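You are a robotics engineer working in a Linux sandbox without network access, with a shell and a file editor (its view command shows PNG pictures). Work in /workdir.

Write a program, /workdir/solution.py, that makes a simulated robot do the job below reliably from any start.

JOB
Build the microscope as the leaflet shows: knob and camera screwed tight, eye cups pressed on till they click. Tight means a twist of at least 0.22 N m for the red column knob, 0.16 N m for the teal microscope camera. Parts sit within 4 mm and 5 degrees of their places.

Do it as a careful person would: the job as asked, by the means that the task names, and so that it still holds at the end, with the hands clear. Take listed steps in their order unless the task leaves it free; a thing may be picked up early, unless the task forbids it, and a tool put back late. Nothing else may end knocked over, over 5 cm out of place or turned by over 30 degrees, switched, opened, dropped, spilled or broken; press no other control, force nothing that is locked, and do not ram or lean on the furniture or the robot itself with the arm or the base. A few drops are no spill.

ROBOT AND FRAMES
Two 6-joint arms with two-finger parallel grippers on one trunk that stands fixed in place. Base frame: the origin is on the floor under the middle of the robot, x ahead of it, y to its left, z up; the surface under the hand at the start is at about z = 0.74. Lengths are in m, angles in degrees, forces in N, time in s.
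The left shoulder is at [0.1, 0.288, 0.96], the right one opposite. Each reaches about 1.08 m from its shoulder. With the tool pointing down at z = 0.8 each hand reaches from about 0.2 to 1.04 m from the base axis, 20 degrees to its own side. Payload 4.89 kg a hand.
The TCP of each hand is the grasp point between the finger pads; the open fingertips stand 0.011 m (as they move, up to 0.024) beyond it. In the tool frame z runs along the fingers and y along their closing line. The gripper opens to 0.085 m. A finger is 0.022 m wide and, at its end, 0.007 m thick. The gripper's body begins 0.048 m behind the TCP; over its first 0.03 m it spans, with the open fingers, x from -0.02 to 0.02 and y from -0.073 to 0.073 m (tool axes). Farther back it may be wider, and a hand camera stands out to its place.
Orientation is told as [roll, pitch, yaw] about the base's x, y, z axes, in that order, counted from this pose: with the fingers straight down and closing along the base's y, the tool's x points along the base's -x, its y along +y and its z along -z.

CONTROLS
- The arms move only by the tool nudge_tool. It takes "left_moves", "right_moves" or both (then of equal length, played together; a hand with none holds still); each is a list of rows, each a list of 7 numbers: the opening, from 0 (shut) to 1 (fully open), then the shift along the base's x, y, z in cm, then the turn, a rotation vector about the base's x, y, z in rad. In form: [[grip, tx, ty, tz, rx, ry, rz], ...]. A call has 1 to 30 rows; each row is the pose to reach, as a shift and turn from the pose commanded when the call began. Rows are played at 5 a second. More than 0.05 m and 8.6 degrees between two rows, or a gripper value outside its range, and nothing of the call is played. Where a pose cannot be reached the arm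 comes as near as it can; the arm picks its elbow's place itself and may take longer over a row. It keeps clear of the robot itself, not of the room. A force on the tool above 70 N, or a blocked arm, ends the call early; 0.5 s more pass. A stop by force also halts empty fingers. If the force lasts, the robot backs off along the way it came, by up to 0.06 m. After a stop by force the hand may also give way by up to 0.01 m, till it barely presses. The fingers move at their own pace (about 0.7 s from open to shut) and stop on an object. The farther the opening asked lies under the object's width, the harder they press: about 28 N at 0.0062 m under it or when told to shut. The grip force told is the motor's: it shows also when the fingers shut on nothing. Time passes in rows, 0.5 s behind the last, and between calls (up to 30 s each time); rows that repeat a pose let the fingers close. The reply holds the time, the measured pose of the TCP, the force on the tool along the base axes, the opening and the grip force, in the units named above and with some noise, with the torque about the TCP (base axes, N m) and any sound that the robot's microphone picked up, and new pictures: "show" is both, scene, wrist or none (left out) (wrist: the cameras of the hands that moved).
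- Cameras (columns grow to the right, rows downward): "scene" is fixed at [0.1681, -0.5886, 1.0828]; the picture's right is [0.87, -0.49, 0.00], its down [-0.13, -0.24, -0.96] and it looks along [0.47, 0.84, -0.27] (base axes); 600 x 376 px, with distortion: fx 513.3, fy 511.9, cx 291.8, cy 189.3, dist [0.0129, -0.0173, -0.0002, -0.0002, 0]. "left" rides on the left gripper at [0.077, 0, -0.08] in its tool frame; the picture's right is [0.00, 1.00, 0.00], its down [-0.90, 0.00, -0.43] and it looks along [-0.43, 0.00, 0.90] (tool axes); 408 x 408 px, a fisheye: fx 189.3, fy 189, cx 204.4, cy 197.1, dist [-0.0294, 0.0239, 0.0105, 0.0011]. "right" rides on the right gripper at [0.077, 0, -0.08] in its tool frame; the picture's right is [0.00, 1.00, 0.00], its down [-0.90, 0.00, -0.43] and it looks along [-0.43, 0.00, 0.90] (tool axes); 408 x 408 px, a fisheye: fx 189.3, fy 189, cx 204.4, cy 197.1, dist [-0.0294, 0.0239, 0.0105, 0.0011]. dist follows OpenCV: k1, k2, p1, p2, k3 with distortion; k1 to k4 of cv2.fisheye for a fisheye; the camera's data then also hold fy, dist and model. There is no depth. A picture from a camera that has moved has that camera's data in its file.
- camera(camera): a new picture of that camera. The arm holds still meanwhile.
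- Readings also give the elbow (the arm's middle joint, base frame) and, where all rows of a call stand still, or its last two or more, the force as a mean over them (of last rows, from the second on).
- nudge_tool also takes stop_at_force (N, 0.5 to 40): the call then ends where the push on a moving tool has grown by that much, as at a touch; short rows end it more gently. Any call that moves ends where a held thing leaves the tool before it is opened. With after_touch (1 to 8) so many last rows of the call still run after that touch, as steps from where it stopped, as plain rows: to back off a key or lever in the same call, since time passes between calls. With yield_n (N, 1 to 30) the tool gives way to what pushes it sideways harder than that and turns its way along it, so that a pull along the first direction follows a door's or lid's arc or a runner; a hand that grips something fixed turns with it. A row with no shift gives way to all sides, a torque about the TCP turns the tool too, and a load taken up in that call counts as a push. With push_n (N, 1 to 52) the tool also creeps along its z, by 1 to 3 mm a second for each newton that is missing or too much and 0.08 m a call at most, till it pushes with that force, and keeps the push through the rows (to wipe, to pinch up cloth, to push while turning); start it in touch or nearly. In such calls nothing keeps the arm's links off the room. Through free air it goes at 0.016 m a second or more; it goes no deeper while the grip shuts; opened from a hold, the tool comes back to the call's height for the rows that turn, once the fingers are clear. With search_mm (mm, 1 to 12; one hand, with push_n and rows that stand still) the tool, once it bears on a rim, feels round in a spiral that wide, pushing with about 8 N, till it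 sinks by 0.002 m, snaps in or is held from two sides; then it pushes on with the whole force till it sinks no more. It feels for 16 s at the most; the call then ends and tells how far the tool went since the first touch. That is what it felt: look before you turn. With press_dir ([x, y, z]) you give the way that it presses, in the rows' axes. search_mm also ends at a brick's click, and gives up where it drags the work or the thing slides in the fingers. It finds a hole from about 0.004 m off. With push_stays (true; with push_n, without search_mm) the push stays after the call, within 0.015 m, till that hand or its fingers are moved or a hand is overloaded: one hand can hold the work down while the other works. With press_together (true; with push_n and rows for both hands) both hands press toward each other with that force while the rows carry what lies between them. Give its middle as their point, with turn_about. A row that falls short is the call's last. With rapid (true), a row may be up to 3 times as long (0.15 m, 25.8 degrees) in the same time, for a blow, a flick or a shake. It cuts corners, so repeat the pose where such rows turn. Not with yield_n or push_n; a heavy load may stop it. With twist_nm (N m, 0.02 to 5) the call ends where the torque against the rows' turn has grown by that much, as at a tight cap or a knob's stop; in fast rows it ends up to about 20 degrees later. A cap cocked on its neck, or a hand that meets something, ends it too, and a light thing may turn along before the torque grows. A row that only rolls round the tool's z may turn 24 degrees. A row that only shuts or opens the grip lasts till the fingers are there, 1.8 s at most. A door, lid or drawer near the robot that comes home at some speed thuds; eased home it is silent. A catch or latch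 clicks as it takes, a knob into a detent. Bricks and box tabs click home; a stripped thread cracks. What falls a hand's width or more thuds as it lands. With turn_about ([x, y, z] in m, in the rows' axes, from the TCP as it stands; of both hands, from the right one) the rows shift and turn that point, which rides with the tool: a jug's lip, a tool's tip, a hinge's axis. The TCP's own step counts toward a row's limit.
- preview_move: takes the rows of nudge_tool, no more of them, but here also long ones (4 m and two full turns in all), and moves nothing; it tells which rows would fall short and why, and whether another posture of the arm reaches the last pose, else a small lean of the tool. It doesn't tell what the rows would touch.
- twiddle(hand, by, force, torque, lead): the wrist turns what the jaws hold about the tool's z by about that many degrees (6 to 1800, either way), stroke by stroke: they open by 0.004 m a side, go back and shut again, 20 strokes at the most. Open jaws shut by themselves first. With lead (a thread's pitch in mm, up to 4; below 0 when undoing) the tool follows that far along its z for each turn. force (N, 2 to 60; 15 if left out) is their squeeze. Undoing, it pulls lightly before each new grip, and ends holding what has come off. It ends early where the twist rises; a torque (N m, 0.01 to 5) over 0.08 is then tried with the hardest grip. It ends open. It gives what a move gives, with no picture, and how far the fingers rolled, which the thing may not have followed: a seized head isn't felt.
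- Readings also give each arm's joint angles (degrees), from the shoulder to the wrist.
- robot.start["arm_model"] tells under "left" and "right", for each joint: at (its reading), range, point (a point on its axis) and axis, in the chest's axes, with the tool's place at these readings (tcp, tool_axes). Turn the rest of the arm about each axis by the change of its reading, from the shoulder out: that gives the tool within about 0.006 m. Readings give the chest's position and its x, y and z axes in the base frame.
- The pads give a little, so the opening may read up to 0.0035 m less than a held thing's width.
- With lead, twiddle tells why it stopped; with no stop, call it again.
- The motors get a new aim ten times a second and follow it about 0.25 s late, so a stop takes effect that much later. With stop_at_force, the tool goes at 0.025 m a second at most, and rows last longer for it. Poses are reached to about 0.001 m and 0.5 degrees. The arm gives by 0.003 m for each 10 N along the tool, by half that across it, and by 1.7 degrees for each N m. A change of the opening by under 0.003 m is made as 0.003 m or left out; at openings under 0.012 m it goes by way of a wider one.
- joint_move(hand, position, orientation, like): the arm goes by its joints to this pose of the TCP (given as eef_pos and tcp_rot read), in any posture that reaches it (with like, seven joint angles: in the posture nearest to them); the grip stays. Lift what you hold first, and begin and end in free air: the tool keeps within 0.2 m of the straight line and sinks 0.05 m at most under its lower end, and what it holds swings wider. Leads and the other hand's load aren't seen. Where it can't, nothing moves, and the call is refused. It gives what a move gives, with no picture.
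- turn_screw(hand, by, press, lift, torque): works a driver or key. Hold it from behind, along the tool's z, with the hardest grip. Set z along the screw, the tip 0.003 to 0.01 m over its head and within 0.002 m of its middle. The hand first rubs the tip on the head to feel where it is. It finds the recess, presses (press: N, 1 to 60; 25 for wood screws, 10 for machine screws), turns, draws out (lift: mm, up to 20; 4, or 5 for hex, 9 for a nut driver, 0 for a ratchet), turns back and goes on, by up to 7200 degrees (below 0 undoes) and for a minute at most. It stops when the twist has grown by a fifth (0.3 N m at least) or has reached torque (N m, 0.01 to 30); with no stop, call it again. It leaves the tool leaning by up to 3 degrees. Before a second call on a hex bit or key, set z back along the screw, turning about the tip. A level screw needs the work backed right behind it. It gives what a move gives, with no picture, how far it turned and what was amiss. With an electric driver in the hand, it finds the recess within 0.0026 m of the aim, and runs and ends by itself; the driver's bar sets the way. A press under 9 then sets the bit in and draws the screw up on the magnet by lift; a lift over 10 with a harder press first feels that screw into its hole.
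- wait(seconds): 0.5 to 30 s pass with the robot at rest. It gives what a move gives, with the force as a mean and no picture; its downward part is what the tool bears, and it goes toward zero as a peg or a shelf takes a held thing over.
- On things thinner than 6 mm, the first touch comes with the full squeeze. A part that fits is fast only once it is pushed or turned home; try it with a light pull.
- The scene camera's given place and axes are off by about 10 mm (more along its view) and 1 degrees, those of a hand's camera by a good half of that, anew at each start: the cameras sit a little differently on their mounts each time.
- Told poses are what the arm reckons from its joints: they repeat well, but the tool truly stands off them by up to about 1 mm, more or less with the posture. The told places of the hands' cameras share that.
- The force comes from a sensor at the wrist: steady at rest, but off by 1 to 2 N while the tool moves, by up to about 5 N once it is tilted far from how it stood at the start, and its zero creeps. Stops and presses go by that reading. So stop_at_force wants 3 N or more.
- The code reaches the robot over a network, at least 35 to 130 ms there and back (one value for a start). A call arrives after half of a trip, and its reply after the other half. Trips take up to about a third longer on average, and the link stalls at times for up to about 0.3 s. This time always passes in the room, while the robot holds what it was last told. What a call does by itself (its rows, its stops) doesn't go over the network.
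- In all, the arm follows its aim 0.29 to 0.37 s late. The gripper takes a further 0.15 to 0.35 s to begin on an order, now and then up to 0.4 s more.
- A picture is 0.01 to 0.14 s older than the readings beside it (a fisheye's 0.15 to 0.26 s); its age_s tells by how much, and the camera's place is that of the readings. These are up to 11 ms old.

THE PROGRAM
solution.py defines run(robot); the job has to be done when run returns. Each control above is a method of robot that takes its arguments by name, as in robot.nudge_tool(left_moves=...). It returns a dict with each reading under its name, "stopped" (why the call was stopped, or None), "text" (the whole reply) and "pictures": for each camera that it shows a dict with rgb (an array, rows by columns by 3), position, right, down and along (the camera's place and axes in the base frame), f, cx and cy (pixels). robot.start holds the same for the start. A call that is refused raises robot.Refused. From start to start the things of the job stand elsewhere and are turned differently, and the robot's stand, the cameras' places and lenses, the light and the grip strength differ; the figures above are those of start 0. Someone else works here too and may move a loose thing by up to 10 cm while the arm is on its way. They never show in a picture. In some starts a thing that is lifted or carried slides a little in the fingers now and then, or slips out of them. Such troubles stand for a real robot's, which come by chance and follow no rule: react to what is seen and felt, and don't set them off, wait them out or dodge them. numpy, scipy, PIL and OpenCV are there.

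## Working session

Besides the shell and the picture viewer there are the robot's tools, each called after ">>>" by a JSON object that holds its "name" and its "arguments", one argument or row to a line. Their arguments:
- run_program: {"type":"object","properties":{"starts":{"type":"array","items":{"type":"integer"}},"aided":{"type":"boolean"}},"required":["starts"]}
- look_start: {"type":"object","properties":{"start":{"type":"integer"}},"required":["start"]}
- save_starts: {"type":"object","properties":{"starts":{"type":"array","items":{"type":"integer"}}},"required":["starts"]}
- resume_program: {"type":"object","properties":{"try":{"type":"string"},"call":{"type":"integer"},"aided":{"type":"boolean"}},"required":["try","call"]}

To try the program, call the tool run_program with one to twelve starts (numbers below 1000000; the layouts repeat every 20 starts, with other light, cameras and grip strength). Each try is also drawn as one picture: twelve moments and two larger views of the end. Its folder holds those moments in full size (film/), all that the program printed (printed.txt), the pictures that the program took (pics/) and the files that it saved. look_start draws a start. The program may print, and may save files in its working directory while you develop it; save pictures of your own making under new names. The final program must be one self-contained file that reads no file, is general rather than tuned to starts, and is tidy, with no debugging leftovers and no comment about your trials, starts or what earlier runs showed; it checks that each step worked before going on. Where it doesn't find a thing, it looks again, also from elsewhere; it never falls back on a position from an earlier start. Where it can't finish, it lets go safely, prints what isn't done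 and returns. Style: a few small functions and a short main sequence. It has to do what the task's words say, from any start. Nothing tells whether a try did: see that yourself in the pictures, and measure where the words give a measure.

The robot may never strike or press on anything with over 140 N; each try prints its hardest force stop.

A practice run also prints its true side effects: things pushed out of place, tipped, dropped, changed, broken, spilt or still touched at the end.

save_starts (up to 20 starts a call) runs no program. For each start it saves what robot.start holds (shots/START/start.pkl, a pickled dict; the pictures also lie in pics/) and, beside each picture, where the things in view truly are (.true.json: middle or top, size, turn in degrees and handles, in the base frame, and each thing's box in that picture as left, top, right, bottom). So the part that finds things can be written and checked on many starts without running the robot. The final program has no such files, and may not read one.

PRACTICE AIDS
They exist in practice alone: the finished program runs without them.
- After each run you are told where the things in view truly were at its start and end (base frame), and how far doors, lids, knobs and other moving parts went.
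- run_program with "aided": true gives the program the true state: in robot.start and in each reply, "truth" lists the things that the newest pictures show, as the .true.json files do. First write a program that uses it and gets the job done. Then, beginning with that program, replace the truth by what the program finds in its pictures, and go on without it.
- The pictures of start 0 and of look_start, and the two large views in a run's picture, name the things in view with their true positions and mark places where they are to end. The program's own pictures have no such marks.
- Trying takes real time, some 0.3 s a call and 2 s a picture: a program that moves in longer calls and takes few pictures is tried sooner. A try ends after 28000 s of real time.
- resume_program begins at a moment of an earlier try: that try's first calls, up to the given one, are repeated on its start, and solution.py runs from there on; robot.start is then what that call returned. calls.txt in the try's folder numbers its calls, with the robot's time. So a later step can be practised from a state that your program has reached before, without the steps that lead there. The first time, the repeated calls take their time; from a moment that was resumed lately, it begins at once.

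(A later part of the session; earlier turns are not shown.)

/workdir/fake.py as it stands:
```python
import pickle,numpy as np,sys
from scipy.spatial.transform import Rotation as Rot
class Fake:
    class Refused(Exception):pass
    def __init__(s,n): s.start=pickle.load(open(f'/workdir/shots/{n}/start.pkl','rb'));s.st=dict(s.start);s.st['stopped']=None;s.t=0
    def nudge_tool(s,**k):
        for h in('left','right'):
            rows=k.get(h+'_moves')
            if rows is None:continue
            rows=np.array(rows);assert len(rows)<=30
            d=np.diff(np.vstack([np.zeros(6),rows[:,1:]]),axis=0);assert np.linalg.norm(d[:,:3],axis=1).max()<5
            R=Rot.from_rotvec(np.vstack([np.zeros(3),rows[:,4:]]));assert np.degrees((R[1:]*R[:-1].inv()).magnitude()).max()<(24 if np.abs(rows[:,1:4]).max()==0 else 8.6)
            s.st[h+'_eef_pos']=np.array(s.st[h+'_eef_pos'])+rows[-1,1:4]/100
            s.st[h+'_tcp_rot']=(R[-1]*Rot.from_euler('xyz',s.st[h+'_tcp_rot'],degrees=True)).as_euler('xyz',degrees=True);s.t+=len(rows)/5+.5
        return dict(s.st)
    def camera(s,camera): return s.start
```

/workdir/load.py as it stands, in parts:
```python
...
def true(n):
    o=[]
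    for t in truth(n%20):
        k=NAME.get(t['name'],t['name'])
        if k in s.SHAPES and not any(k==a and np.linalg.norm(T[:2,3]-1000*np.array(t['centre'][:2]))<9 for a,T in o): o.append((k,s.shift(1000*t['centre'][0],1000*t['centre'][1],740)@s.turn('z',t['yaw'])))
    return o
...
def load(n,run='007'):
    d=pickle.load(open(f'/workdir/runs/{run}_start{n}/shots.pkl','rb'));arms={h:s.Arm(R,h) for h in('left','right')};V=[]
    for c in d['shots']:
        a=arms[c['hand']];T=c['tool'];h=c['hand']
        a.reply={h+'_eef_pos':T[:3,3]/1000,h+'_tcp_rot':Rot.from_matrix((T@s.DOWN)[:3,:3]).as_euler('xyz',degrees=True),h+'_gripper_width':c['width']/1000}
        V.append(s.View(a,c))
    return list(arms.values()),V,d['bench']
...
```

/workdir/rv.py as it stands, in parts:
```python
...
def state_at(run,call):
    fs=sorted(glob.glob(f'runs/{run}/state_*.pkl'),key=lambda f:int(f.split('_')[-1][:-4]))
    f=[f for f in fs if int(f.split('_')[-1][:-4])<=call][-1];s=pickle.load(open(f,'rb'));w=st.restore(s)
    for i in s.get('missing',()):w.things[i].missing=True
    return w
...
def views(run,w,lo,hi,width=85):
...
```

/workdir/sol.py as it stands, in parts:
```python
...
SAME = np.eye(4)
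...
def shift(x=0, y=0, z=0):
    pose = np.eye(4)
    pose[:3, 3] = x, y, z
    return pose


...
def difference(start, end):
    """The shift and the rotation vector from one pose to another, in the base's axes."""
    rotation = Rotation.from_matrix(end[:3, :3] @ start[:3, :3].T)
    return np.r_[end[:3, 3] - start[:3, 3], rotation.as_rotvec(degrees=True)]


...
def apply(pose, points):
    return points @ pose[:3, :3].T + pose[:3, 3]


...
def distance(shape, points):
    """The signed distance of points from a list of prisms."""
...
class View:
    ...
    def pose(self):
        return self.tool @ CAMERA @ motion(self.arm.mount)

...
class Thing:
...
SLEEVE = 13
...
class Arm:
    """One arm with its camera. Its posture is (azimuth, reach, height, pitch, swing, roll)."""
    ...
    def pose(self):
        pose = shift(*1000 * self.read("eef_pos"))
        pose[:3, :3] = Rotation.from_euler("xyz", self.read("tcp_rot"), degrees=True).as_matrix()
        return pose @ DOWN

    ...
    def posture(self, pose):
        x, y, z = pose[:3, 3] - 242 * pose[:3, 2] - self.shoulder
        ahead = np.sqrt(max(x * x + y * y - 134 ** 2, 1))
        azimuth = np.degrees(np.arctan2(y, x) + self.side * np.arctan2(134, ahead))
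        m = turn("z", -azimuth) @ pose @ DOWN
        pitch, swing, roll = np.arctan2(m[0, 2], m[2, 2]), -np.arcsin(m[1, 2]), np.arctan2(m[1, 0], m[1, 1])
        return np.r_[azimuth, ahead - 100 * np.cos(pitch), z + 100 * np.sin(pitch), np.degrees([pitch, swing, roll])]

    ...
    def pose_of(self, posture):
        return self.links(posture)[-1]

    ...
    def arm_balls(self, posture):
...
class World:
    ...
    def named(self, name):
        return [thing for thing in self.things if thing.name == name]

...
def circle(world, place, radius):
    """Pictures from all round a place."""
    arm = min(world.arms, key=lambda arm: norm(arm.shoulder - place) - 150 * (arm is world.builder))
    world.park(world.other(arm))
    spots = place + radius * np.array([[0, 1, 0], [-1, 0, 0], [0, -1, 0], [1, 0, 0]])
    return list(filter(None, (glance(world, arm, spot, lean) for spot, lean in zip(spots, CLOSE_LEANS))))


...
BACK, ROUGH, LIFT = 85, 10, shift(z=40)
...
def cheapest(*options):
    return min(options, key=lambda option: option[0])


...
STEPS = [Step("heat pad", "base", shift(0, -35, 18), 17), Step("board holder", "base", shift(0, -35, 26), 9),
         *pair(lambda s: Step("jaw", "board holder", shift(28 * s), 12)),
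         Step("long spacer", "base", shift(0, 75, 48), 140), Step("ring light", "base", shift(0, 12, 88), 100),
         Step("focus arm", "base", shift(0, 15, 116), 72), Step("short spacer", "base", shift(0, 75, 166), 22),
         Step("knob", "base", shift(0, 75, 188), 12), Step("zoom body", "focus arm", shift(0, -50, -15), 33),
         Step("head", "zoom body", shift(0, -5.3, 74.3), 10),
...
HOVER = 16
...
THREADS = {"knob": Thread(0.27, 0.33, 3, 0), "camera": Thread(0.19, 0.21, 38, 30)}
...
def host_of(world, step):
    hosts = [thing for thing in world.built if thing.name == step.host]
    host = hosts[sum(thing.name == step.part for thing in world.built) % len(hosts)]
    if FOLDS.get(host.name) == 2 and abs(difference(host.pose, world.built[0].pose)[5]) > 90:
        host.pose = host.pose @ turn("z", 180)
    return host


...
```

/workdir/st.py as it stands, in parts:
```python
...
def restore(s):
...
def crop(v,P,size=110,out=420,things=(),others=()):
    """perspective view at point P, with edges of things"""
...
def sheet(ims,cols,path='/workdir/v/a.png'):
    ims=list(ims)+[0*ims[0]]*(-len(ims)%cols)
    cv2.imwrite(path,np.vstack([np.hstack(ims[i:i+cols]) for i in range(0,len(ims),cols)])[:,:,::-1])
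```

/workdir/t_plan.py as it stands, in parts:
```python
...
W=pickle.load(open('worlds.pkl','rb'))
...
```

```bash
cd /workdir && cat sh.sh ed.py st.py rv.py t_hold.py && ls runs | tail -30 && sed -n 1,90p runs/018_start219/log.txt | cut -c1-260
```

```text
grep -v "found\|rival\|adjust\|CHECKPOINT == \|hole" runs/$1/log.txt | sed 's/-0\.00/0/g; s/0\.00/0/g; s/\.00//g' | cut -c1-${2:-170}
def sub(f,old,new,count=1):
    p=f'/workdir/src/{f}.py';s=open(p).read();assert old in s,(f,old);open(p,'w').write(s.replace(old,new) if count==0 else s.replace(old,new,count))
def between(f,a,b,new):
    p=f'/workdir/src/{f}.py';s=open(p).read();i=s.index(a);j=s.index(b,i+1) if b else len(s);open(p,'w').write(s[:i]+new+s[j:])
"""helpers: world from a snap or a state file"""
import pickle,numpy as np,sys
import sol as S
from sol import *
from scipy.spatial.transform import Rotation as Rot
np.set_printoptions(precision=2,suppress=True,linewidth=170)
class R: start={}
def setpose(a,T,width=85):
    h=a.name;a.reply=dict(a.reply);a.reply.update({h+'_eef_pos':T[:3,3]/1000,h+'_tcp_rot':Rot.from_matrix((T@DOWN)[:3,:3]).as_euler('xyz',degrees=True),h+'_gripper_width':width/1000})
def restore(s):
    w=World.__new__(World);w.confirmed=set();w.tried=[];w.robot,w.arms,w.views,w.bench=R,[Arm(R,'left'),Arm(R,'right')],[],s['bench']
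    w.room=[Thing(n,p,[Prism(*q) for q in sh]) for n,p,sh in s['room']]
    w.things=[Thing(n,p) for n,p in s['things']];w.built,w.builder=[w.things[i] for i in s['built']],w.arms[s['builder']]
    for a,t in zip(w.arms,s['arms']):
        a.mount,a.opening,load,a.hold=t[0],*t[-3:];a.load=None if load is None else w.things[load]
        a.berth=max([a.pose_of([z*a.side,270,440,0,0,0]) for z in range(30,-70,-10)],key=lambda p:min(25,w.gap(a.body(p,85))));setpose(a,a.berth)
    for a in w.arms: a.berth = max([a.pose_of([z * a.side, 270, 440, 0, 0, 0]) for z in range(30, -70, -10)], key=lambda p: min(25, w.gap(a.body(p, 85))))
    return w
def snaps(run):return pickle.load(open(f'/workdir/runs/{run}/snaps.pkl','rb'))
def at(s):
    w=restore(s['state']);a=w.arms[s['hand']=='right'];setpose(a,s['tool'],s['width']);return w,a,View(a,s['picture'])
def crop(v,P,size=110,out=420,things=(),others=()):
    """perspective view at point P, with edges of things"""
    T=v.pose;z=P-T[:3,3];d=norm(z);z=z/d;x=np.cross(T[:3,1],z);x/=norm(x);y=np.cross(z,x)
    u=(np.arange(out)-out/2+.5)*size/out;G=P+u[None,:,None]*x+u[:,None,None]*y
    im=sample(v.rgb,v.project(G),cv2.INTER_CUBIC);im=(255*(im/255.)**.7).astype(np.uint8)
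    for t in things:
        pts,_=edges(t.shape,apply(inv(t.pose),T[:3,3]),1.5);W=apply(t.pose,pts);seen=np.ones(len(W),bool)
        for o in {t,*others}:seen&=~hidden(o,T[:3,3],W,-.4)
        Q=W[seen]-T[:3,3];Q=np.c_[Q@x,Q@y]/(Q@z)[:,None]*d*out/size+out/2-.5
        for q in Q:cv2.circle(im,(int(round(q[0])),int(round(q[1]))),0,(255,255,0),1)
    return im
def sheet(ims,cols,path='/workdir/v/a.png'):
    ims=list(ims)+[0*ims[0]]*(-len(ims)%cols)
    cv2.imwrite(path,np.vstack([np.hstack(ims[i:i+cols]) for i in range(0,len(ims),cols)])[:,:,::-1])
"""rebuild views of a run from its pics"""
import st,pickle,glob,json,re
from sol import *
def state_at(run,call):
    fs=sorted(glob.glob(f'runs/{run}/state_*.pkl'),key=lambda f:int(f.split('_')[-1][:-4]))
    f=[f for f in fs if int(f.split('_')[-1][:-4])<=call][-1];s=pickle.load(open(f,'rb'));w=st.restore(s)
    for i in s.get('missing',()):w.things[i].missing=True
    return w
def campose(c):
    T=np.eye(4);T[:3,:3]=np.c_[c['right'],c['down'],c['along']];U,_,V=np.linalg.svd(T[:3,:3]);T[:3,:3]=U@V;T[:3,3]=1000*np.array(c['position']);return T
def pics(run):
    cams=[int(l.split()[0]) for l in open(f'runs/{run}/calls.txt') if l.rstrip().endswith('camera')]
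    fs=[f for f in sorted(glob.glob(f'runs/{run}/pics/*.json')) if '/000_' not in f]
    assert len(cams)==len(fs),(len(cams),len(fs))
    return dict(zip(cams,fs))
def views(run,w,lo,hi,width=85):
    told={}
    for c in pickle.load(open(f'runs/{run}/views.pkl','rb'))[2:]:told[c['hand']]=inv(c['tool'])@campose(c)
    V=[]
    for n,f in pics(run).items():
        if lo<=n<=hi:
            c=json.load(open(f));c['rgb']=cv2.imread(f[:-4]+'png')[:,:,::-1].copy();h=f.split('_')[-1][:-5];a=w.arms[h=='right']
            st.setpose(a,campose(c)@inv(told[h]),width);V.append(View(a,c));V[-1].n=n
    return V
import sys,re,glob
for run in sorted(sum([glob.glob(f'runs/{p}*') for p in sys.argv[2:]],[])):
    L=open(run+'/log.txt').read().splitlines();part=''
    for i,l in enumerate(L):
        if '====' in l:part=l.split('==== ')[1]
        if ' hold ' in l and 'loose' in l:
            f=l.replace('[',' ').replace(']',' ').split();k=f.index('loose');r=float(f[k+2])/max(float(f[4]),1)
            if r>float(sys.argv[1]):
                low=[m for m in L[i:i+8] if ' lower' in m and (' -3 ' in m or ' -1 ' in m or 'lowered' in m)]
                print(run[5:],f[0],part,f'r={r:.2f}',f[3],f[k+1],f[5:7],' '.join(f[k+3:k+10]),'->',re.search(r'\[[^]]*\]',low[0]).group(0)[:18] if low else '')
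010_start111
011_start111
012_start101
012_start111
013_start111
014_start101
014_start102
014_start104
014_start112
015_start104
016_start102
016_start104
016_start105
016_start109
016_start114
016_start115
016_start116
016_start117
017_start104
017_start109
017_start115
017_start116
018_start200
018_start201
018_start202
018_start203
018_start206
018_start216
018_start217
018_start219
  23   49.1 found base 0.39 [766.43 244.46 740.00 -0.00 -0.00 -93.60]
  23   49.1 found heat pad 0.57 [1035.01 -12.31 740.00 0.00 0.00 104.93]
  23   49.1 found focus arm 0.47 [737.64 392.50 740.00 0.00 0.00 -88.57]
  23   49.1 found ring light 0.48 [811.35 549.82 740.00 0.00 0.00 -20.68]
  23   49.1 found zoom body 0.56 [690.14 59.02 740.00 0.00 0.00 68.35]
  23   49.1 found head 0.42 [810.71 -58.82 740.00 0.00 0.00 84.90]
  23   49.1 found board holder 0.55 [579.57 389.69 740.00 0.00 0.00 116.12]
  23   49.1 found knob 0.75 [608.41 133.35 740.00 0.00 0.00 -0.16]
  23   49.1 found camera 0.56 [698.52 -158.82 740.00 0.00 0.00 0.45]
  23   49.1 found jaw 0.58 [624.31 278.77 740.00 0.00 0.00 172.48]
  23   49.1 found jaw 0.48 [630.97 547.19 740.00 0.00 0.00 35.96]
  23   49.1 found long spacer 0.50 [540.04 224.33 740.00 0.00 0.00 44.61]
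  23   49.1 found eyepiece 0.42 [694.98 -99.78 740.00 0.00 0.00 -0.17]
  23   49.1 found eyepiece 0.35 [825.87 -169.24 740.00 0.00 0.00 -0.16]
  23   49.1 found short spacer 0.58 [638.60 -102.79 740.00 0.00 0.00 6.33]
  23   49.1 found adapter 0.36 [603.36 214.20 740.00 0.00 0.00 -0.17]
  23   49.1 found eye cup 0.44 [833.48 45.55 740.00 0.00 0.00 -0.16]
  23   49.1 found eye cup 0.44 [535.87 -88.34 740.00 0.00 0.00 -0.16]
  32   86.0 adjust 0.68 [7.77 -3.99 2.17 -0.48 0.13 -0.00]
  32   86.0 CHECKPOINT ==== heat pad
  32   86.0 plan 4.35 right heat pad [41.75 27.73 32.92 -29.15 38.36 70.36] 0 FERRY 0.00 0.00
  35  107.7 rival 146.82 147.58 [-0.00 0.00 0.00 0.00 0.00 -0.00]
  35  107.7 before grasp 0.74 [-0.59 -0.21 0.00 0.00 0.00 -0.37]
  38  114.3 touch [0.49 0.01 0.88 -0.21 0.20 0.06] [0.60 1.40 1.30 -0.15 0.03 -0.12]
  39  119.6 dragged [-120.61 43.91 -7.32 0.14 -0.20 -0.09] [4.40 -0.30 4.80 -0.13 -0.25 -0.07] 
  40  121.1 CHECKPOINT ==== heat pad
  51  149.8 again heat pad [0.68 0.09] [1034.88 -11.84 740.00] 0.00 [122.14 -44.36 0.00 0.00 0.00 -0.47]
  51  149.8 plan 4.36 left heat pad [39.26 28.07 32.92 -35.14 35.20 84.85] 0 FERRY 0.00 0.00
  53  161.8 rival 117.16 117.16 [0.00 0.00 0.00 0.00 0.00 0.00]
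  53  161.8 before grasp 0.61 [0.17 0.10 0.00 0.00 0.00 0.04]
  56  168.8 touch [-0.11 -1.04 0.68 0.28 -0.24 -0.02] [-1.10 -0.90 0.20 0.11 -0.14 0.10]
  57  172.8 HEARD the left forearm leant on something, up to 81 N | hardest press of base, trunk or arm so far: 80 N | stops so far: 1 | stopped in row 14 (left hand): the arm was blocked (forearm on something outside); the commanded pose is now t [-21.71 744.
  57  172.8 dragged [-55.91 15.36 21.68 -0.48 -1.17 -0.22] [-1.80 -0.80 0.30 0.05 -0.14 0.05] the left forearm leant on something, up to 81 N | hardest press of base, trunk or arm so far: 80 N | stops so far: 1 | stopped in row 14 (left hand): the arm was bloc
  58  174.2 CHECKPOINT ==== heat pad
  67  197.2 again heat pad [0.77 0.17] [1004.17 0.19 740.00] 0.00 [91.46 -32.43 0.00 0.00 0.00 0.59]
  67  197.2 plan 3.97 right heat pad [3.72 21.21 34.49 -19.43 25.63 72.52] 0 FERRY 0.00 0.00
  71  218.6 rival 173.00 173.00 [-0.00 0.01 0.00 0.00 0.00 0.00]
  71  218.6 before grasp 0.90 [-1.53 -0.30 0.00 0.00 0.00 -0.01]
  74  225.2 touch [0.08 0.25 0.81 -0.17 0.20 0.31] [0.10 1.20 1.00 -0.15 -0.05 -0.04]
  75  230.5 HEARD the right forearm leant on something, up to 48 N | hardest press of base, trunk or arm so far: 80 N | stops so far: 1 [15.54 677.64 -33.50 -29.56 -7.45 166.78]
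  75  230.5 dragged [-98.02 -82.25 -7.39 0.17 -0.40 0.41] [4.50 4.50 7.10 0.01 -0.21 -0.01] the right forearm leant on something, up to 48 N | hardest press of base, trunk or arm so far: 80 N | stops so far: 1
  76  231.9 CHECKPOINT ==== heat pad
  87  261.3 again heat pad [0.69 0.23] [1003.69 -0.08 740.00] 0.00 [99.10 83.29 0.00 0.00 0.00 0.17]
  87  261.3 MISSING eyepiece 0.30
  97  288.8 again eyepiece [0.33 0.21 0.08] [825.63 -169.40 740.00] 0.00 [0.42 -1.73 0.00 0.00 0.00 0.00]
  97  288.8 plan 3.93 right heat pad [3.73 21.21 34.49 -19.39 25.66 72.36] 0 FERRY 0.00 0.00
 100  305.8 rival 177.00 177.00 [-0.04 0.14 0.00 0.00 0.00 -0.01]
 100  305.8 before grasp 0.92 [-0.56 -0.08 0.00 0.00 0.00 -0.06]
 103  312.5 touch [0.09 0.64 0.81 0.00 0.20 0.06] [-1.00 1.00 1.00 -0.15 -0.09 -0.05]
 104  317.8 HEARD the right forearm leant on something, up to 50 N | hardest press of base, trunk or arm so far: 80 N | stops so far: 1 [15.58 677.83 -33.93 -29.63 -7.59 166.41]
 104  317.8 dragged [-98.21 -82.16 -7.49 0.26 -0.50 0.11] [3.90 4.80 7.80 -0.04 -0.25 -0.03] the right forearm leant on something, up to 50 N | hardest press of base, trunk or arm so far: 80 N | stops so far: 1
 105  319.3 CHECKPOINT ==== heat pad
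 116  348.6 again heat pad [0.68 0.23] [1003.69 -0.35 740.00] 0.00 [99.58 83.30 0.00 0.00 0.00 -0.01]
 116  348.6 plan 4.93 right heat pad [3.73 21.21 34.49 -19.39 25.65 72.36] 0 FERRY 0.00 0.00
 120  368.9 rival 176.00 176.00 [-0.00 0.00 0.00 0.00 0.00 -0.00]
 120  368.9 before grasp 0.92 [-0.56 0.34 0.00 0.00 0.00 -0.13]
 123  375.6 touch [-0.31 0.16 0.71 -0.00 -0.10 0.03] [-0.40 0.50 1.50 -0.09 -0.05 -0.02]
 124  378.7 HEARD the right forearm leant on something, up to 52 N | hardest press of base, trunk or arm so far: 80 N | stops so far: 2 | stopped in row 13 (right hand): the arm was blocked (forearm on something outside); the commanded pose is now  [17.95 743.
 124  378.7 dragged [-48.01 -32.54 -3.99 0.26 -1.10 0.58] [-0.70 0.50 0.50 -0.07 -0.10 -0.02] the right forearm leant on something, up to 52 N | hardest press of base, trunk or arm so far: 80 N | stops so far: 2 | stopped in row 13 (right hand): the arm was bl
 125  380.1 HEARD the right forearm leant on something, up to 11 N | hardest press of base, trunk or arm so far: 80 N | stops so far: 2 [17.87 744.32 7.07 -29.85 -8.80 164.74]
 125  380.1 CHECKPOINT ==== heat pad
 136  409.5 again heat pad [0.69 0.23] [1003.84 -0.21 740.00] 0.00 [99.74 83.70 0.00 0.00 0.00 0.00]
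 136  409.5 plan 6.94 right heat pad [3.73 21.21 34.49 -19.39 25.65 72.36] 0 FERRY 0.00 0.00
 140  431.6 rival 180.00 180.00 [-0.00 0.02 0.00 0.00 0.00 -0.00]
 140  431.6 before grasp 0.93 [-0.78 0.03 0.00 0.00 0.00 -0.17]
 143  438.0 touch [0.26 0.32 0.71 0.26 0.20 0.42] [-0.50 0.30 1.30 -0.05 -0.07 0.02]
 144  441.2 HEARD the right forearm leant on something, up to 61 N | hardest press of base, trunk or arm so far: 80 N | stops so far: 3 | stopped in row 14 (right hand): the arm was blocked (forearm on something outside); the commanded pose is now  [17.72 739.
 144  441.2 dragged [-51.24 -35.78 -3.29 0.43 -0.90 0.73] [-0.20 0.30 0.20 -0.04 -0.04 -0.01] the right forearm leant on something, up to 61 N | hardest press of base, trunk or arm so far: 80 N | stops so far: 3 | stopped in row 14 (right hand): the arm was bl
 145  442.7 HEARD the right forearm leant on something, up to 14 N | hardest press of base, trunk or arm so far: 80 N | stops so far: 3 [17.61 739.89 7.70 -29.78 -8.28 165.03]
 145  442.7 CHECKPOINT ==== heat pad
 156  472.1 again heat pad [0.69 0.23] [1003.55 -0.06 740.00] 0.00 [99.30 83.71 0.00 0.00 0.00 0.07]
 156  472.1 plan 9.66 right heat pad [-32.50 21.21 34.49 -27.65 -20.87 -103.17] 0 FERRY 0.00 0.00
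 159  491.0 rival 141.11 141.38 [-0.41 1.51 0.00 0.00 0.00 0.16]
 159  491.0 before grasp 0.75 [1.62 -0.27 0.00 0.00 0.00 -0.64]
 162  497.7 touch [0.23 0.76 0.71 -0.35 0.20 0.14] [-1.10 1.40 1.60 -0.21 -0.06 -0.06]
 163  499.7 HEARD the right forearm leant on something, up to 78 N | hardest press of base, trunk or arm so far: 80 N | stops so far: 4 | stopped in row 7 (right hand): the arm was blocked (forearm on something outside); the commanded pose is now t [16.41 772.
 163  499.7 dragged [-22.17 -11.84 8.01 -0.09 -1.00 0.59] [-0.10 0.80 0.30 -0.12 -0.03 -0.03] the right forearm leant on something, up to 78 N | hardest press of base, trunk or arm so far: 80 N | stops so far: 4 | stopped in row 7 (right hand): the arm was blo
 164  501.2 HEARD the right forearm leant on something, up to 11 N | hardest press of base, trunk or arm so far: 80 N | stops so far: 4 [16.41 773.05 18.50 -29.84 -8.44 -14.18]
 164  501.2 CHECKPOINT ==== heat pad
 174  528.4 again heat pad [0.68 0.23] [1003.92 -0.25 740.00] 0.00 [99.96 83.37 0.00 0.00 0.00 0.08]
 174  528.4 plan 9.73 right heat pad [-32.49 21.20 34.49 -27.67 -20.85 -103.25] 0 FERRY 0.00 0.00
 177  546.7 rival 140.98 137.62 [-0.38 1.31 0.00 0.00 0.00 0.24]
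 177  546.7 before grasp 0.73 [1.03 -0.03 0.00 0.00 0.00 -0.67]
 180  553.8 HEARD the right forearm leant on something, up to 21 N | hardest press of base, trunk or arm so far: 80 N | stops so far: 4 [16.84 802.25 -23.02 -29.05 -9.03 -14.93]
 180  553.8 touch [1.71 0.42 2.11 -0.43 -0.30 0.12] [-0.60 0.80 0.70 -0.12 -0.06 -0.05]
 181  555.3 HEARD the right forearm leant on something, up to 81 N | hardest press of base, trunk or arm so far: 80 N | stops so far: 5 | stopped in row 5 (right hand): the arm was blocked (forearm on something outside); the commanded pose is now t [16.85 783.
 181  555.3 dragged [-14.19 -2.78 6.01 -0.18 -1.20 0.77] [-0.50 3.00 4.20 -0.32 0.18 -0.16] the right forearm leant on something, up to 81 N | hardest press of base, trunk or arm so far: 80 N | stops so far: 5 | stopped in row 5 (right hand): the arm was block
 182  557.3 HEARD the right forearm leant on something, up to 50 N | hardest press of base, trunk or arm so far: 80 N | stops so far: 5 [16.82 783.90 15.38 -29.95 -8.79 -14.35]
 182  557.3 CHECKPOINT ==== heat pad
 192  584.6 again heat pad [0.79 0.19] [921.38 -0.03 740.00] 0.00 [17.04 83.77 0.00 0.00 0.00 -24.81]
```

```bash
cd /workdir && export OMP_NUM_THREADS=1 OPENBLAS_NUM_THREADS=1 && cat > t_lean.py <<'E'
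import rv,st,glob,json
from sol import *
w=rv.state_at('018_start219',76)
for t in w.things[:3]:print(t.name,difference(SAME,t.pose))
print('bench',difference(SAME,w.bench))
for p in ([15.54,677.64,-33.50,-29.56,-7.45,166.78],[17.95,743,-10,-29.8,-8.8,165],[17.87,744.32,7.07,-29.85,-8.80,164.74],[16.41,773.05,18.50,-29.84,-8.44,-14.18],[16.84,802.25,-23.02,-29.05,-9.03,-14.93],[16.82,783.90,15.38,-29.95,-8.79,-14.35]):
    a=w.arms[1];B=a.arm_balls(np.array(p));out=[]
    for t in w.room+w.things:
        d=distance(t.shape,apply(inv(t.pose),B[:,:3]))-B[:,3]+SLEEVE
        if d.min()<60:out.append((t.name,round(d.min()),int(d.argmin()),B[d.argmin()].round()))
    print(p,out)
E
python t_lean.py; grep -n "leant" runs/018_start219/log.txt | cut -c1-400 | head -3; ls shots/19 shots/19/pics 2>/dev/null; python -c "
import json,glob
for f in glob.glob('/workdir/shots/19/**/*.true.json',recursive=True):
    for t in json.load(open(f)):
        if 'power' in str(t) or 'leaf' in str(t) or 'stand' in str(t): print(f[-25:],t)
" | cut -c1-300
```

```text
leaflet [1027.09  332.06  740.      0.      0.    -81.9 ]
power supply [ 893.35 -264.55  740.      0.      0.    -89.52]
base [766.8  244.61 740.    -0.    -0.   -93.71]
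bench [500.13 689.6  740.     0.     0.    -0.17]
[15.54, 677.64, -33.5, -29.56, -7.45, 166.78] [('power supply', 52, 18, array([ 716., -248.,  926.,   61.]))]
[17.95, 743, -10, -29.8, -8.8, 165] [('power supply', 32, 18, array([ 770., -201.,  950.,   61.]))]
[17.87, 744.32, 7.07, -29.85, -8.8, 164.74] [('power supply', 47, 18, array([ 771., -201.,  967.,   61.]))]
[16.41, 773.05, 18.5, -29.84, -8.44, -14.18] [('power supply', 53, 18, array([ 804., -211.,  978.,   61.]))]
[16.84, 802.25, -23.02, -29.05, -9.03, -14.93] [('power supply', 13, 18, array([ 831., -197.,  937.,   61.]))]
[16.82, 783.9, 15.38, -29.95, -8.79, -14.35] [('power supply', 50, 18, array([ 813., -203.,  975.,   61.]))]
32:  57  172.8 HEARD the left forearm leant on something, up to 81 N | hardest press of base, trunk or arm so far: 80 N | stops so far: 1 | stopped in row 14 (left hand): the arm was blocked (forearm on something outside); the commanded pose is now t [-21.71 744.17 -61.66 -40.04 24.88 -152.34]
33:  57  172.8 dragged [-55.91 15.36 21.68 -0.48 -1.17 -0.22] [-1.80 -0.80 0.30 0.05 -0.14 0.05] the left forearm leant on something, up to 81 N | hardest press of base, trunk or arm so far: 80 N | stops so far: 1 | stopped in row 14 (left hand): the arm was blocked (forearm on something outside); the commanded pose is now t
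40:  75  230.5 HEARD the right forearm leant on something, up to 48 N | hardest press of base, trunk or arm so far: 80 N | stops so far: 1 [15.54 677.64 -33.50 -29.56 -7.45 166.78]
shots/19:
pics
start.pkl

shots/19/pics:
000_left.json
000_left.png
000_left.true.json
000_right.json
000_right.png
000_right.true.json
000_scene.json
000_scene.png
000_scene.true.json
```

```bash
cd /workdir && ls runs/018_start219 runs/018_start219/film | head -70; sed -n 50,80p runs/018_start219/calls.txt
```

```text
runs/018_start219:
calls.txt
film
film.png
log.txt
pics
printed.txt
snaps.pkl
solution.py
state_105.pkl
state_125.pkl
state_145.pkl
state_164.pkl
state_182.pkl
state_216.pkl
state_231.pkl
state_245.pkl
state_259.pkl
state_275.pkl
state_291.pkl
state_306.pkl
state_32.pkl
state_320.pkl
state_389.pkl
state_40.pkl
state_406.pkl
state_422.pkl
state_436.pkl
state_438.pkl
state_483.pkl
state_510.pkl
state_528.pkl
state_542.pkl
state_58.pkl
state_594.pkl
state_76.pkl
views.pkl

runs/018_start219/film:
00_0s.png
01_49s.png
02_120s.png
03_185s.png
04_259s.png
05_380s.png
06_485s.png
07_676s.png
08_930s.png
09_1150s.png
10_1351s.png
11_1536s.png
50 149.8 s nudge_tool
51 149.9 s camera
52 161.8 s nudge_tool
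53 161.9 s camera
54 163.5 s nudge_tool
55 166.7 s nudge_tool
56 168.8 s nudge_tool
57 172.8 s nudge_tool
58 174.2 s nudge_tool
59 180.3 s nudge_tool
60 180.4 s camera
61 184.5 s nudge_tool
62 184.6 s camera
63 188.1 s nudge_tool
64 188.2 s camera
65 194.9 s nudge_tool
66 197.2 s nudge_tool
67 197.3 s camera
68 208.7 s nudge_tool
69 216.3 s nudge_tool
70 218.6 s nudge_tool
71 218.7 s camera
72 219.9 s nudge_tool
73 223.1 s nudge_tool
74 225.2 s nudge_tool
75 230.5 s nudge_tool
76 231.9 s nudge_tool
77 238.7 s nudge_tool
78 239.9 s nudge_tool
79 244.4 s nudge_tool
80 244.5 s camera
```

```bash
cd /workdir && export OMP_NUM_THREADS=1 OPENBLAS_NUM_THREADS=1 && cat > t_lean.py <<'E'
import rv,st,glob,json
from sol import *
w=rv.state_at('018_start219',76)
def rep(a,p):
    B=a.arm_balls(np.array(p));out=[]
    for t in w.room+w.things:
        d=distance(t.shape,apply(inv(t.pose),B[:,:3]))-B[:,3]+SLEEVE
        if d.min()<45:out.append((t.name,round(d.min()),int(d.argmin()),B[d.argmin()].round().tolist()))
    print(np.round(p),out)
a=w.arms[0];p=np.array([-21.71,744.17,-61.66,-40.04,24.88,-152.34]);rep(a,p)
T=a.pose_of(p)
for d in ((0,0,-22),(-10,3,-22),(-20,6,-22),(0,0,-29),(-10,3,-29),(-20,6,-29)):rep(a,a.posture(shift(*d)@T))
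a=w.arms[1];T=a.pose_of([15.54,677.64,-33.50,-29.56,-7.45,166.78])
for k in np.linspace(0,1,8):rep(a,a.posture(shift(98*k,82*k,0)@T))
V=rv.views('018_start219',w,0,200)
ps=w.things[1];ims=[]
V.sort(key=lambda v:norm(v.pose[:3,3]-ps.pose[:3,3]))
for v in V[:18:3]:ims.append(st.crop(v,ps.pose[:3,3]+[0,0,80],330,420,[ps]))
st.sheet(ims,3)
E
python t_lean.py
```

```text
[ -22.  744.  -62.  -40.   25. -152.] [('zoom body', 27, 21, [715.0, 54.0, 898.0, 61.0])]
[ -22.  744.  -84.  -40.   25. -152.] [('zoom body', 5, 21, [715.0, 54.0, 876.0, 61.0])]
[ -22.  734.  -84.  -40.   25. -152.] [('zoom body', 4, 21, [705.0, 57.0, 876.0, 61.0])]
[ -22.  724.  -84.  -40.   25. -152.] [('zoom body', 4, 21, [695.0, 60.0, 876.0, 61.0])]
[ -22.  744.  -91.  -40.   25. -152.] [('zoom body', -2, 21, [715.0, 54.0, 869.0, 61.0])]
[ -22.  734.  -91.  -40.   25. -152.] [('zoom body', -3, 21, [705.0, 57.0, 869.0, 61.0])]
[ -22.  724.  -91.  -40.   25. -152.] [('zoom body', -3, 21, [695.0, 60.0, 869.0, 61.0])]
[ 16. 678. -34. -30.  -7. 167.] []
[ 16. 696. -33. -29.  -8. 166.] [('power supply', 39, 18, [731.0, -237.0, 927.0, 61.0])]
[ 17. 713. -33. -29.  -8. 166.] [('power supply', 27, 18, [747.0, -226.0, 927.0, 61.0])]
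[ 17. 731. -33. -29.  -8. 165.] [('power supply', 16, 18, [762.0, -214.0, 927.0, 61.0])]
[ 18. 749. -33. -29.  -8. 165.] [('power supply', 8, 18, [777.0, -203.0, 927.0, 61.0])]
[ 18. 767. -33. -29.  -9. 165.] [('power supply', 7, 18, [793.0, -191.0, 927.0, 61.0])]
[ 19. 785. -33. -29.  -9. 164.] [('power supply', 11, 18, [808.0, -180.0, 927.0, 61.0])]
[ 19. 803. -33. -29.  -9. 164.] [('power supply', 18, 18, [823.0, -169.0, 927.0, 61.0])]
```

View /workdir/v/a.png

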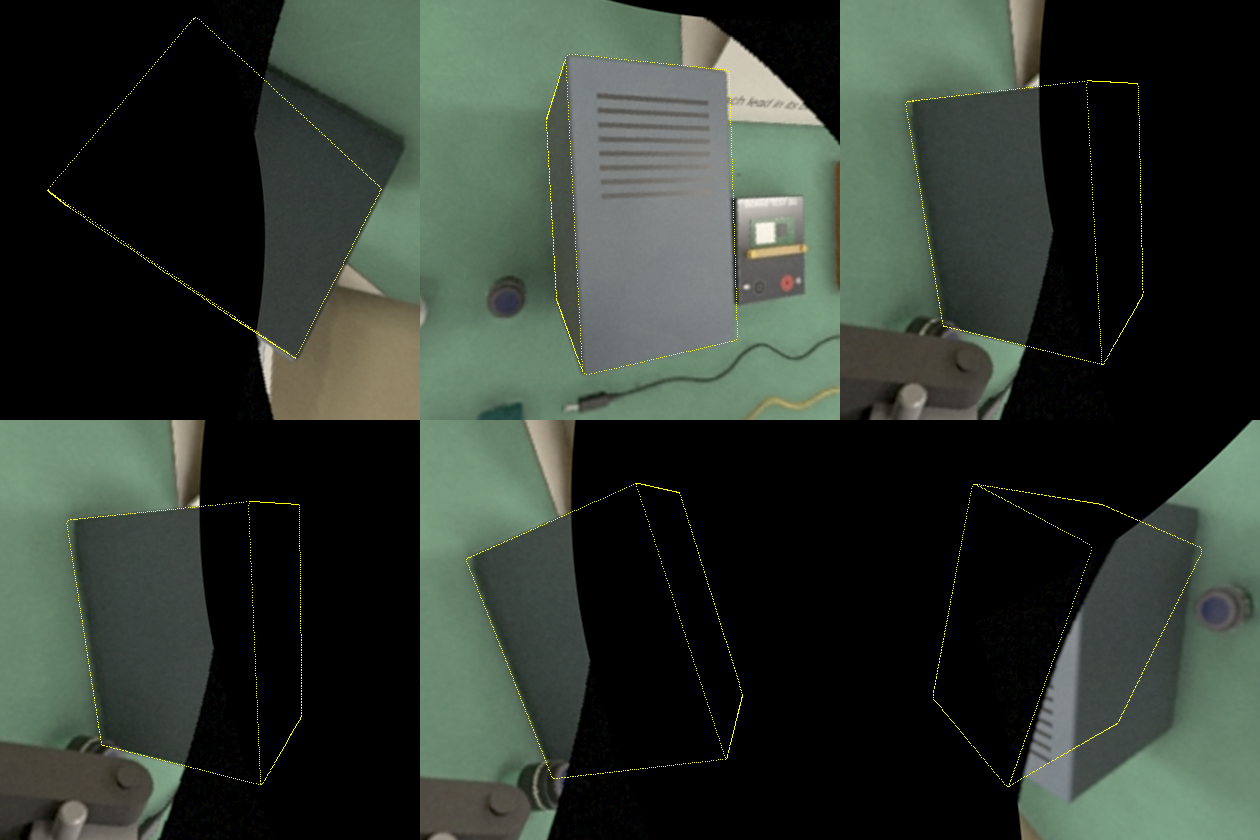

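```bash
cd /workdir && cat t_plan.py smoke.py t_why.py; ls; ls v | head -30
```

```text
import st,pickle,time,sys
from sol import *
W=pickle.load(open('worlds.pkl','rb'))
def host_of(w,step):
    hosts=[t for t in w.built if t.name==step.host];return hosts[sum(t.name==step.part for t in w.built)%len(hosts)]
if __name__=='__main__':
  for n in map(int,sys.argv[1:]):
    w=st.restore(W[n]);out=[];t=time.time()
    for step in STEPS:
        k=step.part;T=host_of(w,step).pose@step.seat
        c=[p for p in w.named(k) if p not in w.built]
        if not c:
            p=Thing(k,T);w.things.append(p);w.built.append(p);continue
        o=k[:5];show=0
        for i in range(3):
            pl=cheapest(*(make_plan(w,p,T,step.depth+HOVER,k in THREADS) for p in c));show|=pl.cost>(6 if 'long' in k else 2.9)
            o+=f' {"F"*pl.ferry}{pl.arm.name[0]}{pl.cost:.1f}/{pl.grasp.tilt}/{pl.grasp.width:.0f}' if pl.arm else ' ####'
            p=pl.part or c[0]
            if not pl.ferry:break
            p.pose=pl.target
        if show:out.append(o)
        p.pose=T;w.built.append(p)
    print(n,' | '.join(out),round(time.time()-t),flush=True)
"""offline smoke test of solution.py with a kinematic robot and no vision"""
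import sys,os,pickle,numpy as np,importlib.util
D=f'/tmp/smoke{sys.argv[1]}'
sys.path.insert(0,'/workdir');os.makedirs(D,exist_ok=True);os.chdir(D)
import fake
spec=importlib.util.spec_from_file_location('S','/workdir/solution.py');S=importlib.util.module_from_spec(spec);spec.loader.exec_module(S)
n=int(sys.argv[1]);W=pickle.load(open('/workdir/worlds.pkl','rb'))[n];T=W['things'];ARMS=[];rng=np.random.default_rng(0);P=float(sys.argv[2]) if len(sys.argv)>2 else 0
init=S.Arm.__init__
def __init__(self,*a):init(self,*a);ARMS.append(self)
S.Arm.__init__=__init__
class F(fake.Fake):
    def wait(s,**k):return dict(s.st,text='')
    def nudge_tool(s,**k):
        r=super().nudge_tool(**k);stop=None
        for h,a in zip(('left','right'),ARMS):
            if k.get(h+'_moves'):
                o=k[h+'_moves'][-1][0]*.085;s.st[h+'_gripper_width']=o if o>.0059 and abs(o-.0315)>1e-5 or not a.grasp else a.grasp.width/1000
                if a.load and rng.random()<P/4:s.st[h+'_gripper_width']=0
        if k.get('twist_nm') and rng.random()<.3:stop='torque'
        return dict(s.st,text='snap',time=s.t,stopped=stop)
S.locate=lambda *a,**k:S.Match(.8 if rng.random()>P else .1,50)
S.calibrate=lambda *a,**k:0
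S.adjust=lambda *a,**k:S.Match(.8,50)
used=[]
S.find_bench=lambda v:W['bench']
def find(self,name,others,rest=S.SAME):
    if rest is not S.SAME:return .1,rest
    for i,(k,Q) in enumerate(T):
        if k==name and not any(o.name==k and (np.linalg.norm(o.pose[:3,3]-Q[:3,3])<5 or o.pose[2,3]>745 and i==[j for j,t in enumerate(T) if t[0]==k][0]) for o in others):return .8,Q
    used.append(-1);return .8,W['bench']@S.shift(30,-590+70*len(used))
def guesses(self,probes,*a):
    yield .5,dict(T)['leaflet' if 'white' in probes else 'power supply']
S.Chart.find=find;S.Chart.guesses=guesses
F.Refused=type('Refused',(Exception,),{})
S.run(F(n))
"""python t_why.py LAYOUT PART: what blocks each grasp at the source"""
import st,pickle,sys
from sol import *
from t_plan import W,host_of
w=st.restore(W[int(sys.argv[1])])
for step in STEPS:
    T=host_of(w,step).pose@step.seat;c=[p for p in w.named(step.part) if p not in w.built]
    if step.part.startswith(sys.argv[2]):break
    p=c[0] if c else Thing(step.part,T);p.pose=T;w.built.append(p)
p=c[0];print(apply(inv(w.bench),p.pose[:3,3]),difference(w.bench,p.pose)[5],difference(SAME,w.bench),len(holds(w,p,T,shift(z=step.depth+HOVER))))
out=[]
for a in w.arms:
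  for g in grasps(p.name,False):
    for P in twins(p.name,p.pose):
        if strain(a,P,g,LIFT)<np.inf:
            tool=P@g.tool;B=np.vstack([a.body(t,g.ajar) for t in (tool,tool@shift(z=-BACK),LIFT@tool)]);n=len(B)//3
            d=min(((D:=distance(t.shape,apply(inv(t.pose),B[:,:3]))-B[:,3]).min(),t.name,int(D.argmin()%n),int(D.argmin()//n),B[D.argmin(),3]) for t in w.things+w.room[1:] if t is not p)
            out.append((round(d[0],1),*d[1:],a.name,g.tilt,g.width,a.posture(tool).round()))
for o in sorted(out,key=lambda o:-o[0])[:6]:print(*o)
M.npy
a.txt
an.py
an2.py
an3.py
ba.py
bench0.py
build.sh
cal.json
cal2.py
ed.py
fake.py
fit3.py
fit4.py
g.py
geo.py
leaf.py
lib0.py
load.py
mk.py
mkworlds.py
mounts.pkl
mounts2.pkl
ortho.py
pics
pm.json
pm.py
runs
rv.py
sh.sh
shots
smoke.py
sol.py
solution.py
src
src_old
st.py
start0
t.py
t1.py
t2.py
t3.py
t_adj.py
t_col.py
t_dbg.py
t_fall.py
t_find.py
t_hold.py
t_lean.py
t_obs.py
t_plan.py
t_sl.py
t_v.py
t_ver.py
t_why.py
top.py
tr.py
v
vw.py
wall.py
worlds.pkl
a.png
all0.png
all1.png
all2.png
b.png
leaf0.png
leaf1.png
leaf2.png
mask.png
s0_left.png
s0_right.png
s0_scene.png
s10_left.png
s10_right.png
s10_scene.png
s11_left.png
s11_right.png
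s11_scene.png
s12_left.png
s12_right.png
s12_scene.png
s13_left.png
s13_right.png
s13_scene.png
s14_left.png
s14_right.png
s14_scene.png
s15_left.png
s15_right.png
s15_scene.png
```

```bash
cd /workdir && export OMP_NUM_THREADS=1 OPENBLAS_NUM_THREADS=1 && cat > t_gap.py <<'E'
import st,pickle,time,sys
from sol import *
from t_plan import W,host_of
def gaps(w,pl,pose):
    tool=pose@pl.grasp.tool;best=(99,)
    for T in (tool,tool@shift(z=-40),tool@shift(z=-BACK),LIFT@tool):
        B=pl.arm.arm_balls(pl.arm.posture(T))
        for t in w.room+w.things:
            if t is pl.part:continue
            d=distance(t.shape,apply(inv(t.pose),B[:,:3]))-B[:,3]+SLEEVE
            best=min(best,(round(d.min()),t.name,int(d.argmin())))
    return best
for n in map(int,sys.argv[1:]):
    w=st.restore(W[n]);out=[];t=time.time()
    for step in STEPS:
        k=step.part;T=host_of(w,step).pose@step.seat
        c=[p for p in w.named(k) if p not in w.built]
        if not c:
            p=Thing(k,T);w.things.append(p);w.built.append(p);continue
        for i in range(3):
            for planner in make_plan,plan_clearing,plan_drag:
                pl=cheapest(*(planner(w,p,T,step.depth+HOVER,k in THREADS) for p in c))
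                if pl.arm:break
            if not pl.arm:out.append(k+' ####');p=c[0];break
            p=pl.part
            for pose in pl.source,pl.target:
                g=gaps(w,pl,pose)
                if g[0]<19:out.append(f'{k} {planner.__name__[5:]} {"F"*pl.ferry}{pl.cost:.1f} {g}')
            if planner is not make_plan:out.append(k+' '+planner.__name__)
            if not pl.ferry:break
            p.pose=pl.target
        p.pose=T;w.built.append(p)
    print(n,' | '.join(out),round(time.time()-t),flush=True)
E
(python t_gap.py 0 1 2 3 4 5 6 7 8 9 > /tmp/g0.txt &  python t_gap.py 10 11 12 13 14 15 16 17 18 19 > /tmp/g1.txt; wait); cat /tmp/g0.txt /tmp/g1.txt; grep -c leant runs/01[4-8]*/log.txt | grep -v ":0"
```

```text
0 ring light plan 9.8 (14, 'walls', 18) 25
1  13
2 heat pad plan 2.5 (17, 'base', 18) | ring light plan 3.3 (18, 'walls', 18) 33
3  15
4  17
5  20
6  17
7  18
8  22
9  14
10  15
11 camera plan 2.4 (16, 'eye cup', 18) 15
12  11
13  19
14  24
15  17
16 heat pad plan 8.4 (14, 'base', 19) 19
17 ring light plan 3.7 (17, 'walls', 18) 24
18  13
19 heat pad drag F4.5 (13, 'zoom body', 22) | heat pad plan_drag | heat pad plan 14.8 (8, 'base', 17) 22
runs/014_start104/log.txt:1
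runs/015_start104/log.txt:1
runs/018_start219/log.txt:19
```

```bash
cd /workdir && export OMP_NUM_THREADS=1 OPENBLAS_NUM_THREADS=1 && cat > t_arm.py <<'E'
import st,pickle,sys
from sol import *
ims=[]
for n in map(int,sys.argv[1:]):
    s=pickle.load(open(f'shots/{n}/start.pkl','rb'))
    class R:start=s
    c=s['pictures']['scene'];im=cv2.resize(c['rgb'],None,fx=1.5,fy=1.5,interpolation=cv2.INTER_CUBIC)
    M=np.c_[c['right'],c['down'],c['along']];P=1000*np.array(c['position'])
    for h in 'left','right':
        a=Arm(R,h);B=a.arm_balls(a.posture(a.pose))
        L=(B[:,:3]-P)@M
        for l,r in zip(L,B[:,3]-SLEEVE):
            if l[2]>100:cv2.circle(im,(int(1.5*(c['f']*l[0]/l[2]+c['cx'])),int(1.5*(c['f']*l[1]/l[2]+c['cy']))),int(1.5*c['f']*r/l[2]),(255,255,0),1)
    ims.append(im)
st.sheet(ims,2)
E
python t_arm.py 0 3 7 12
```

```text
(no output)
```

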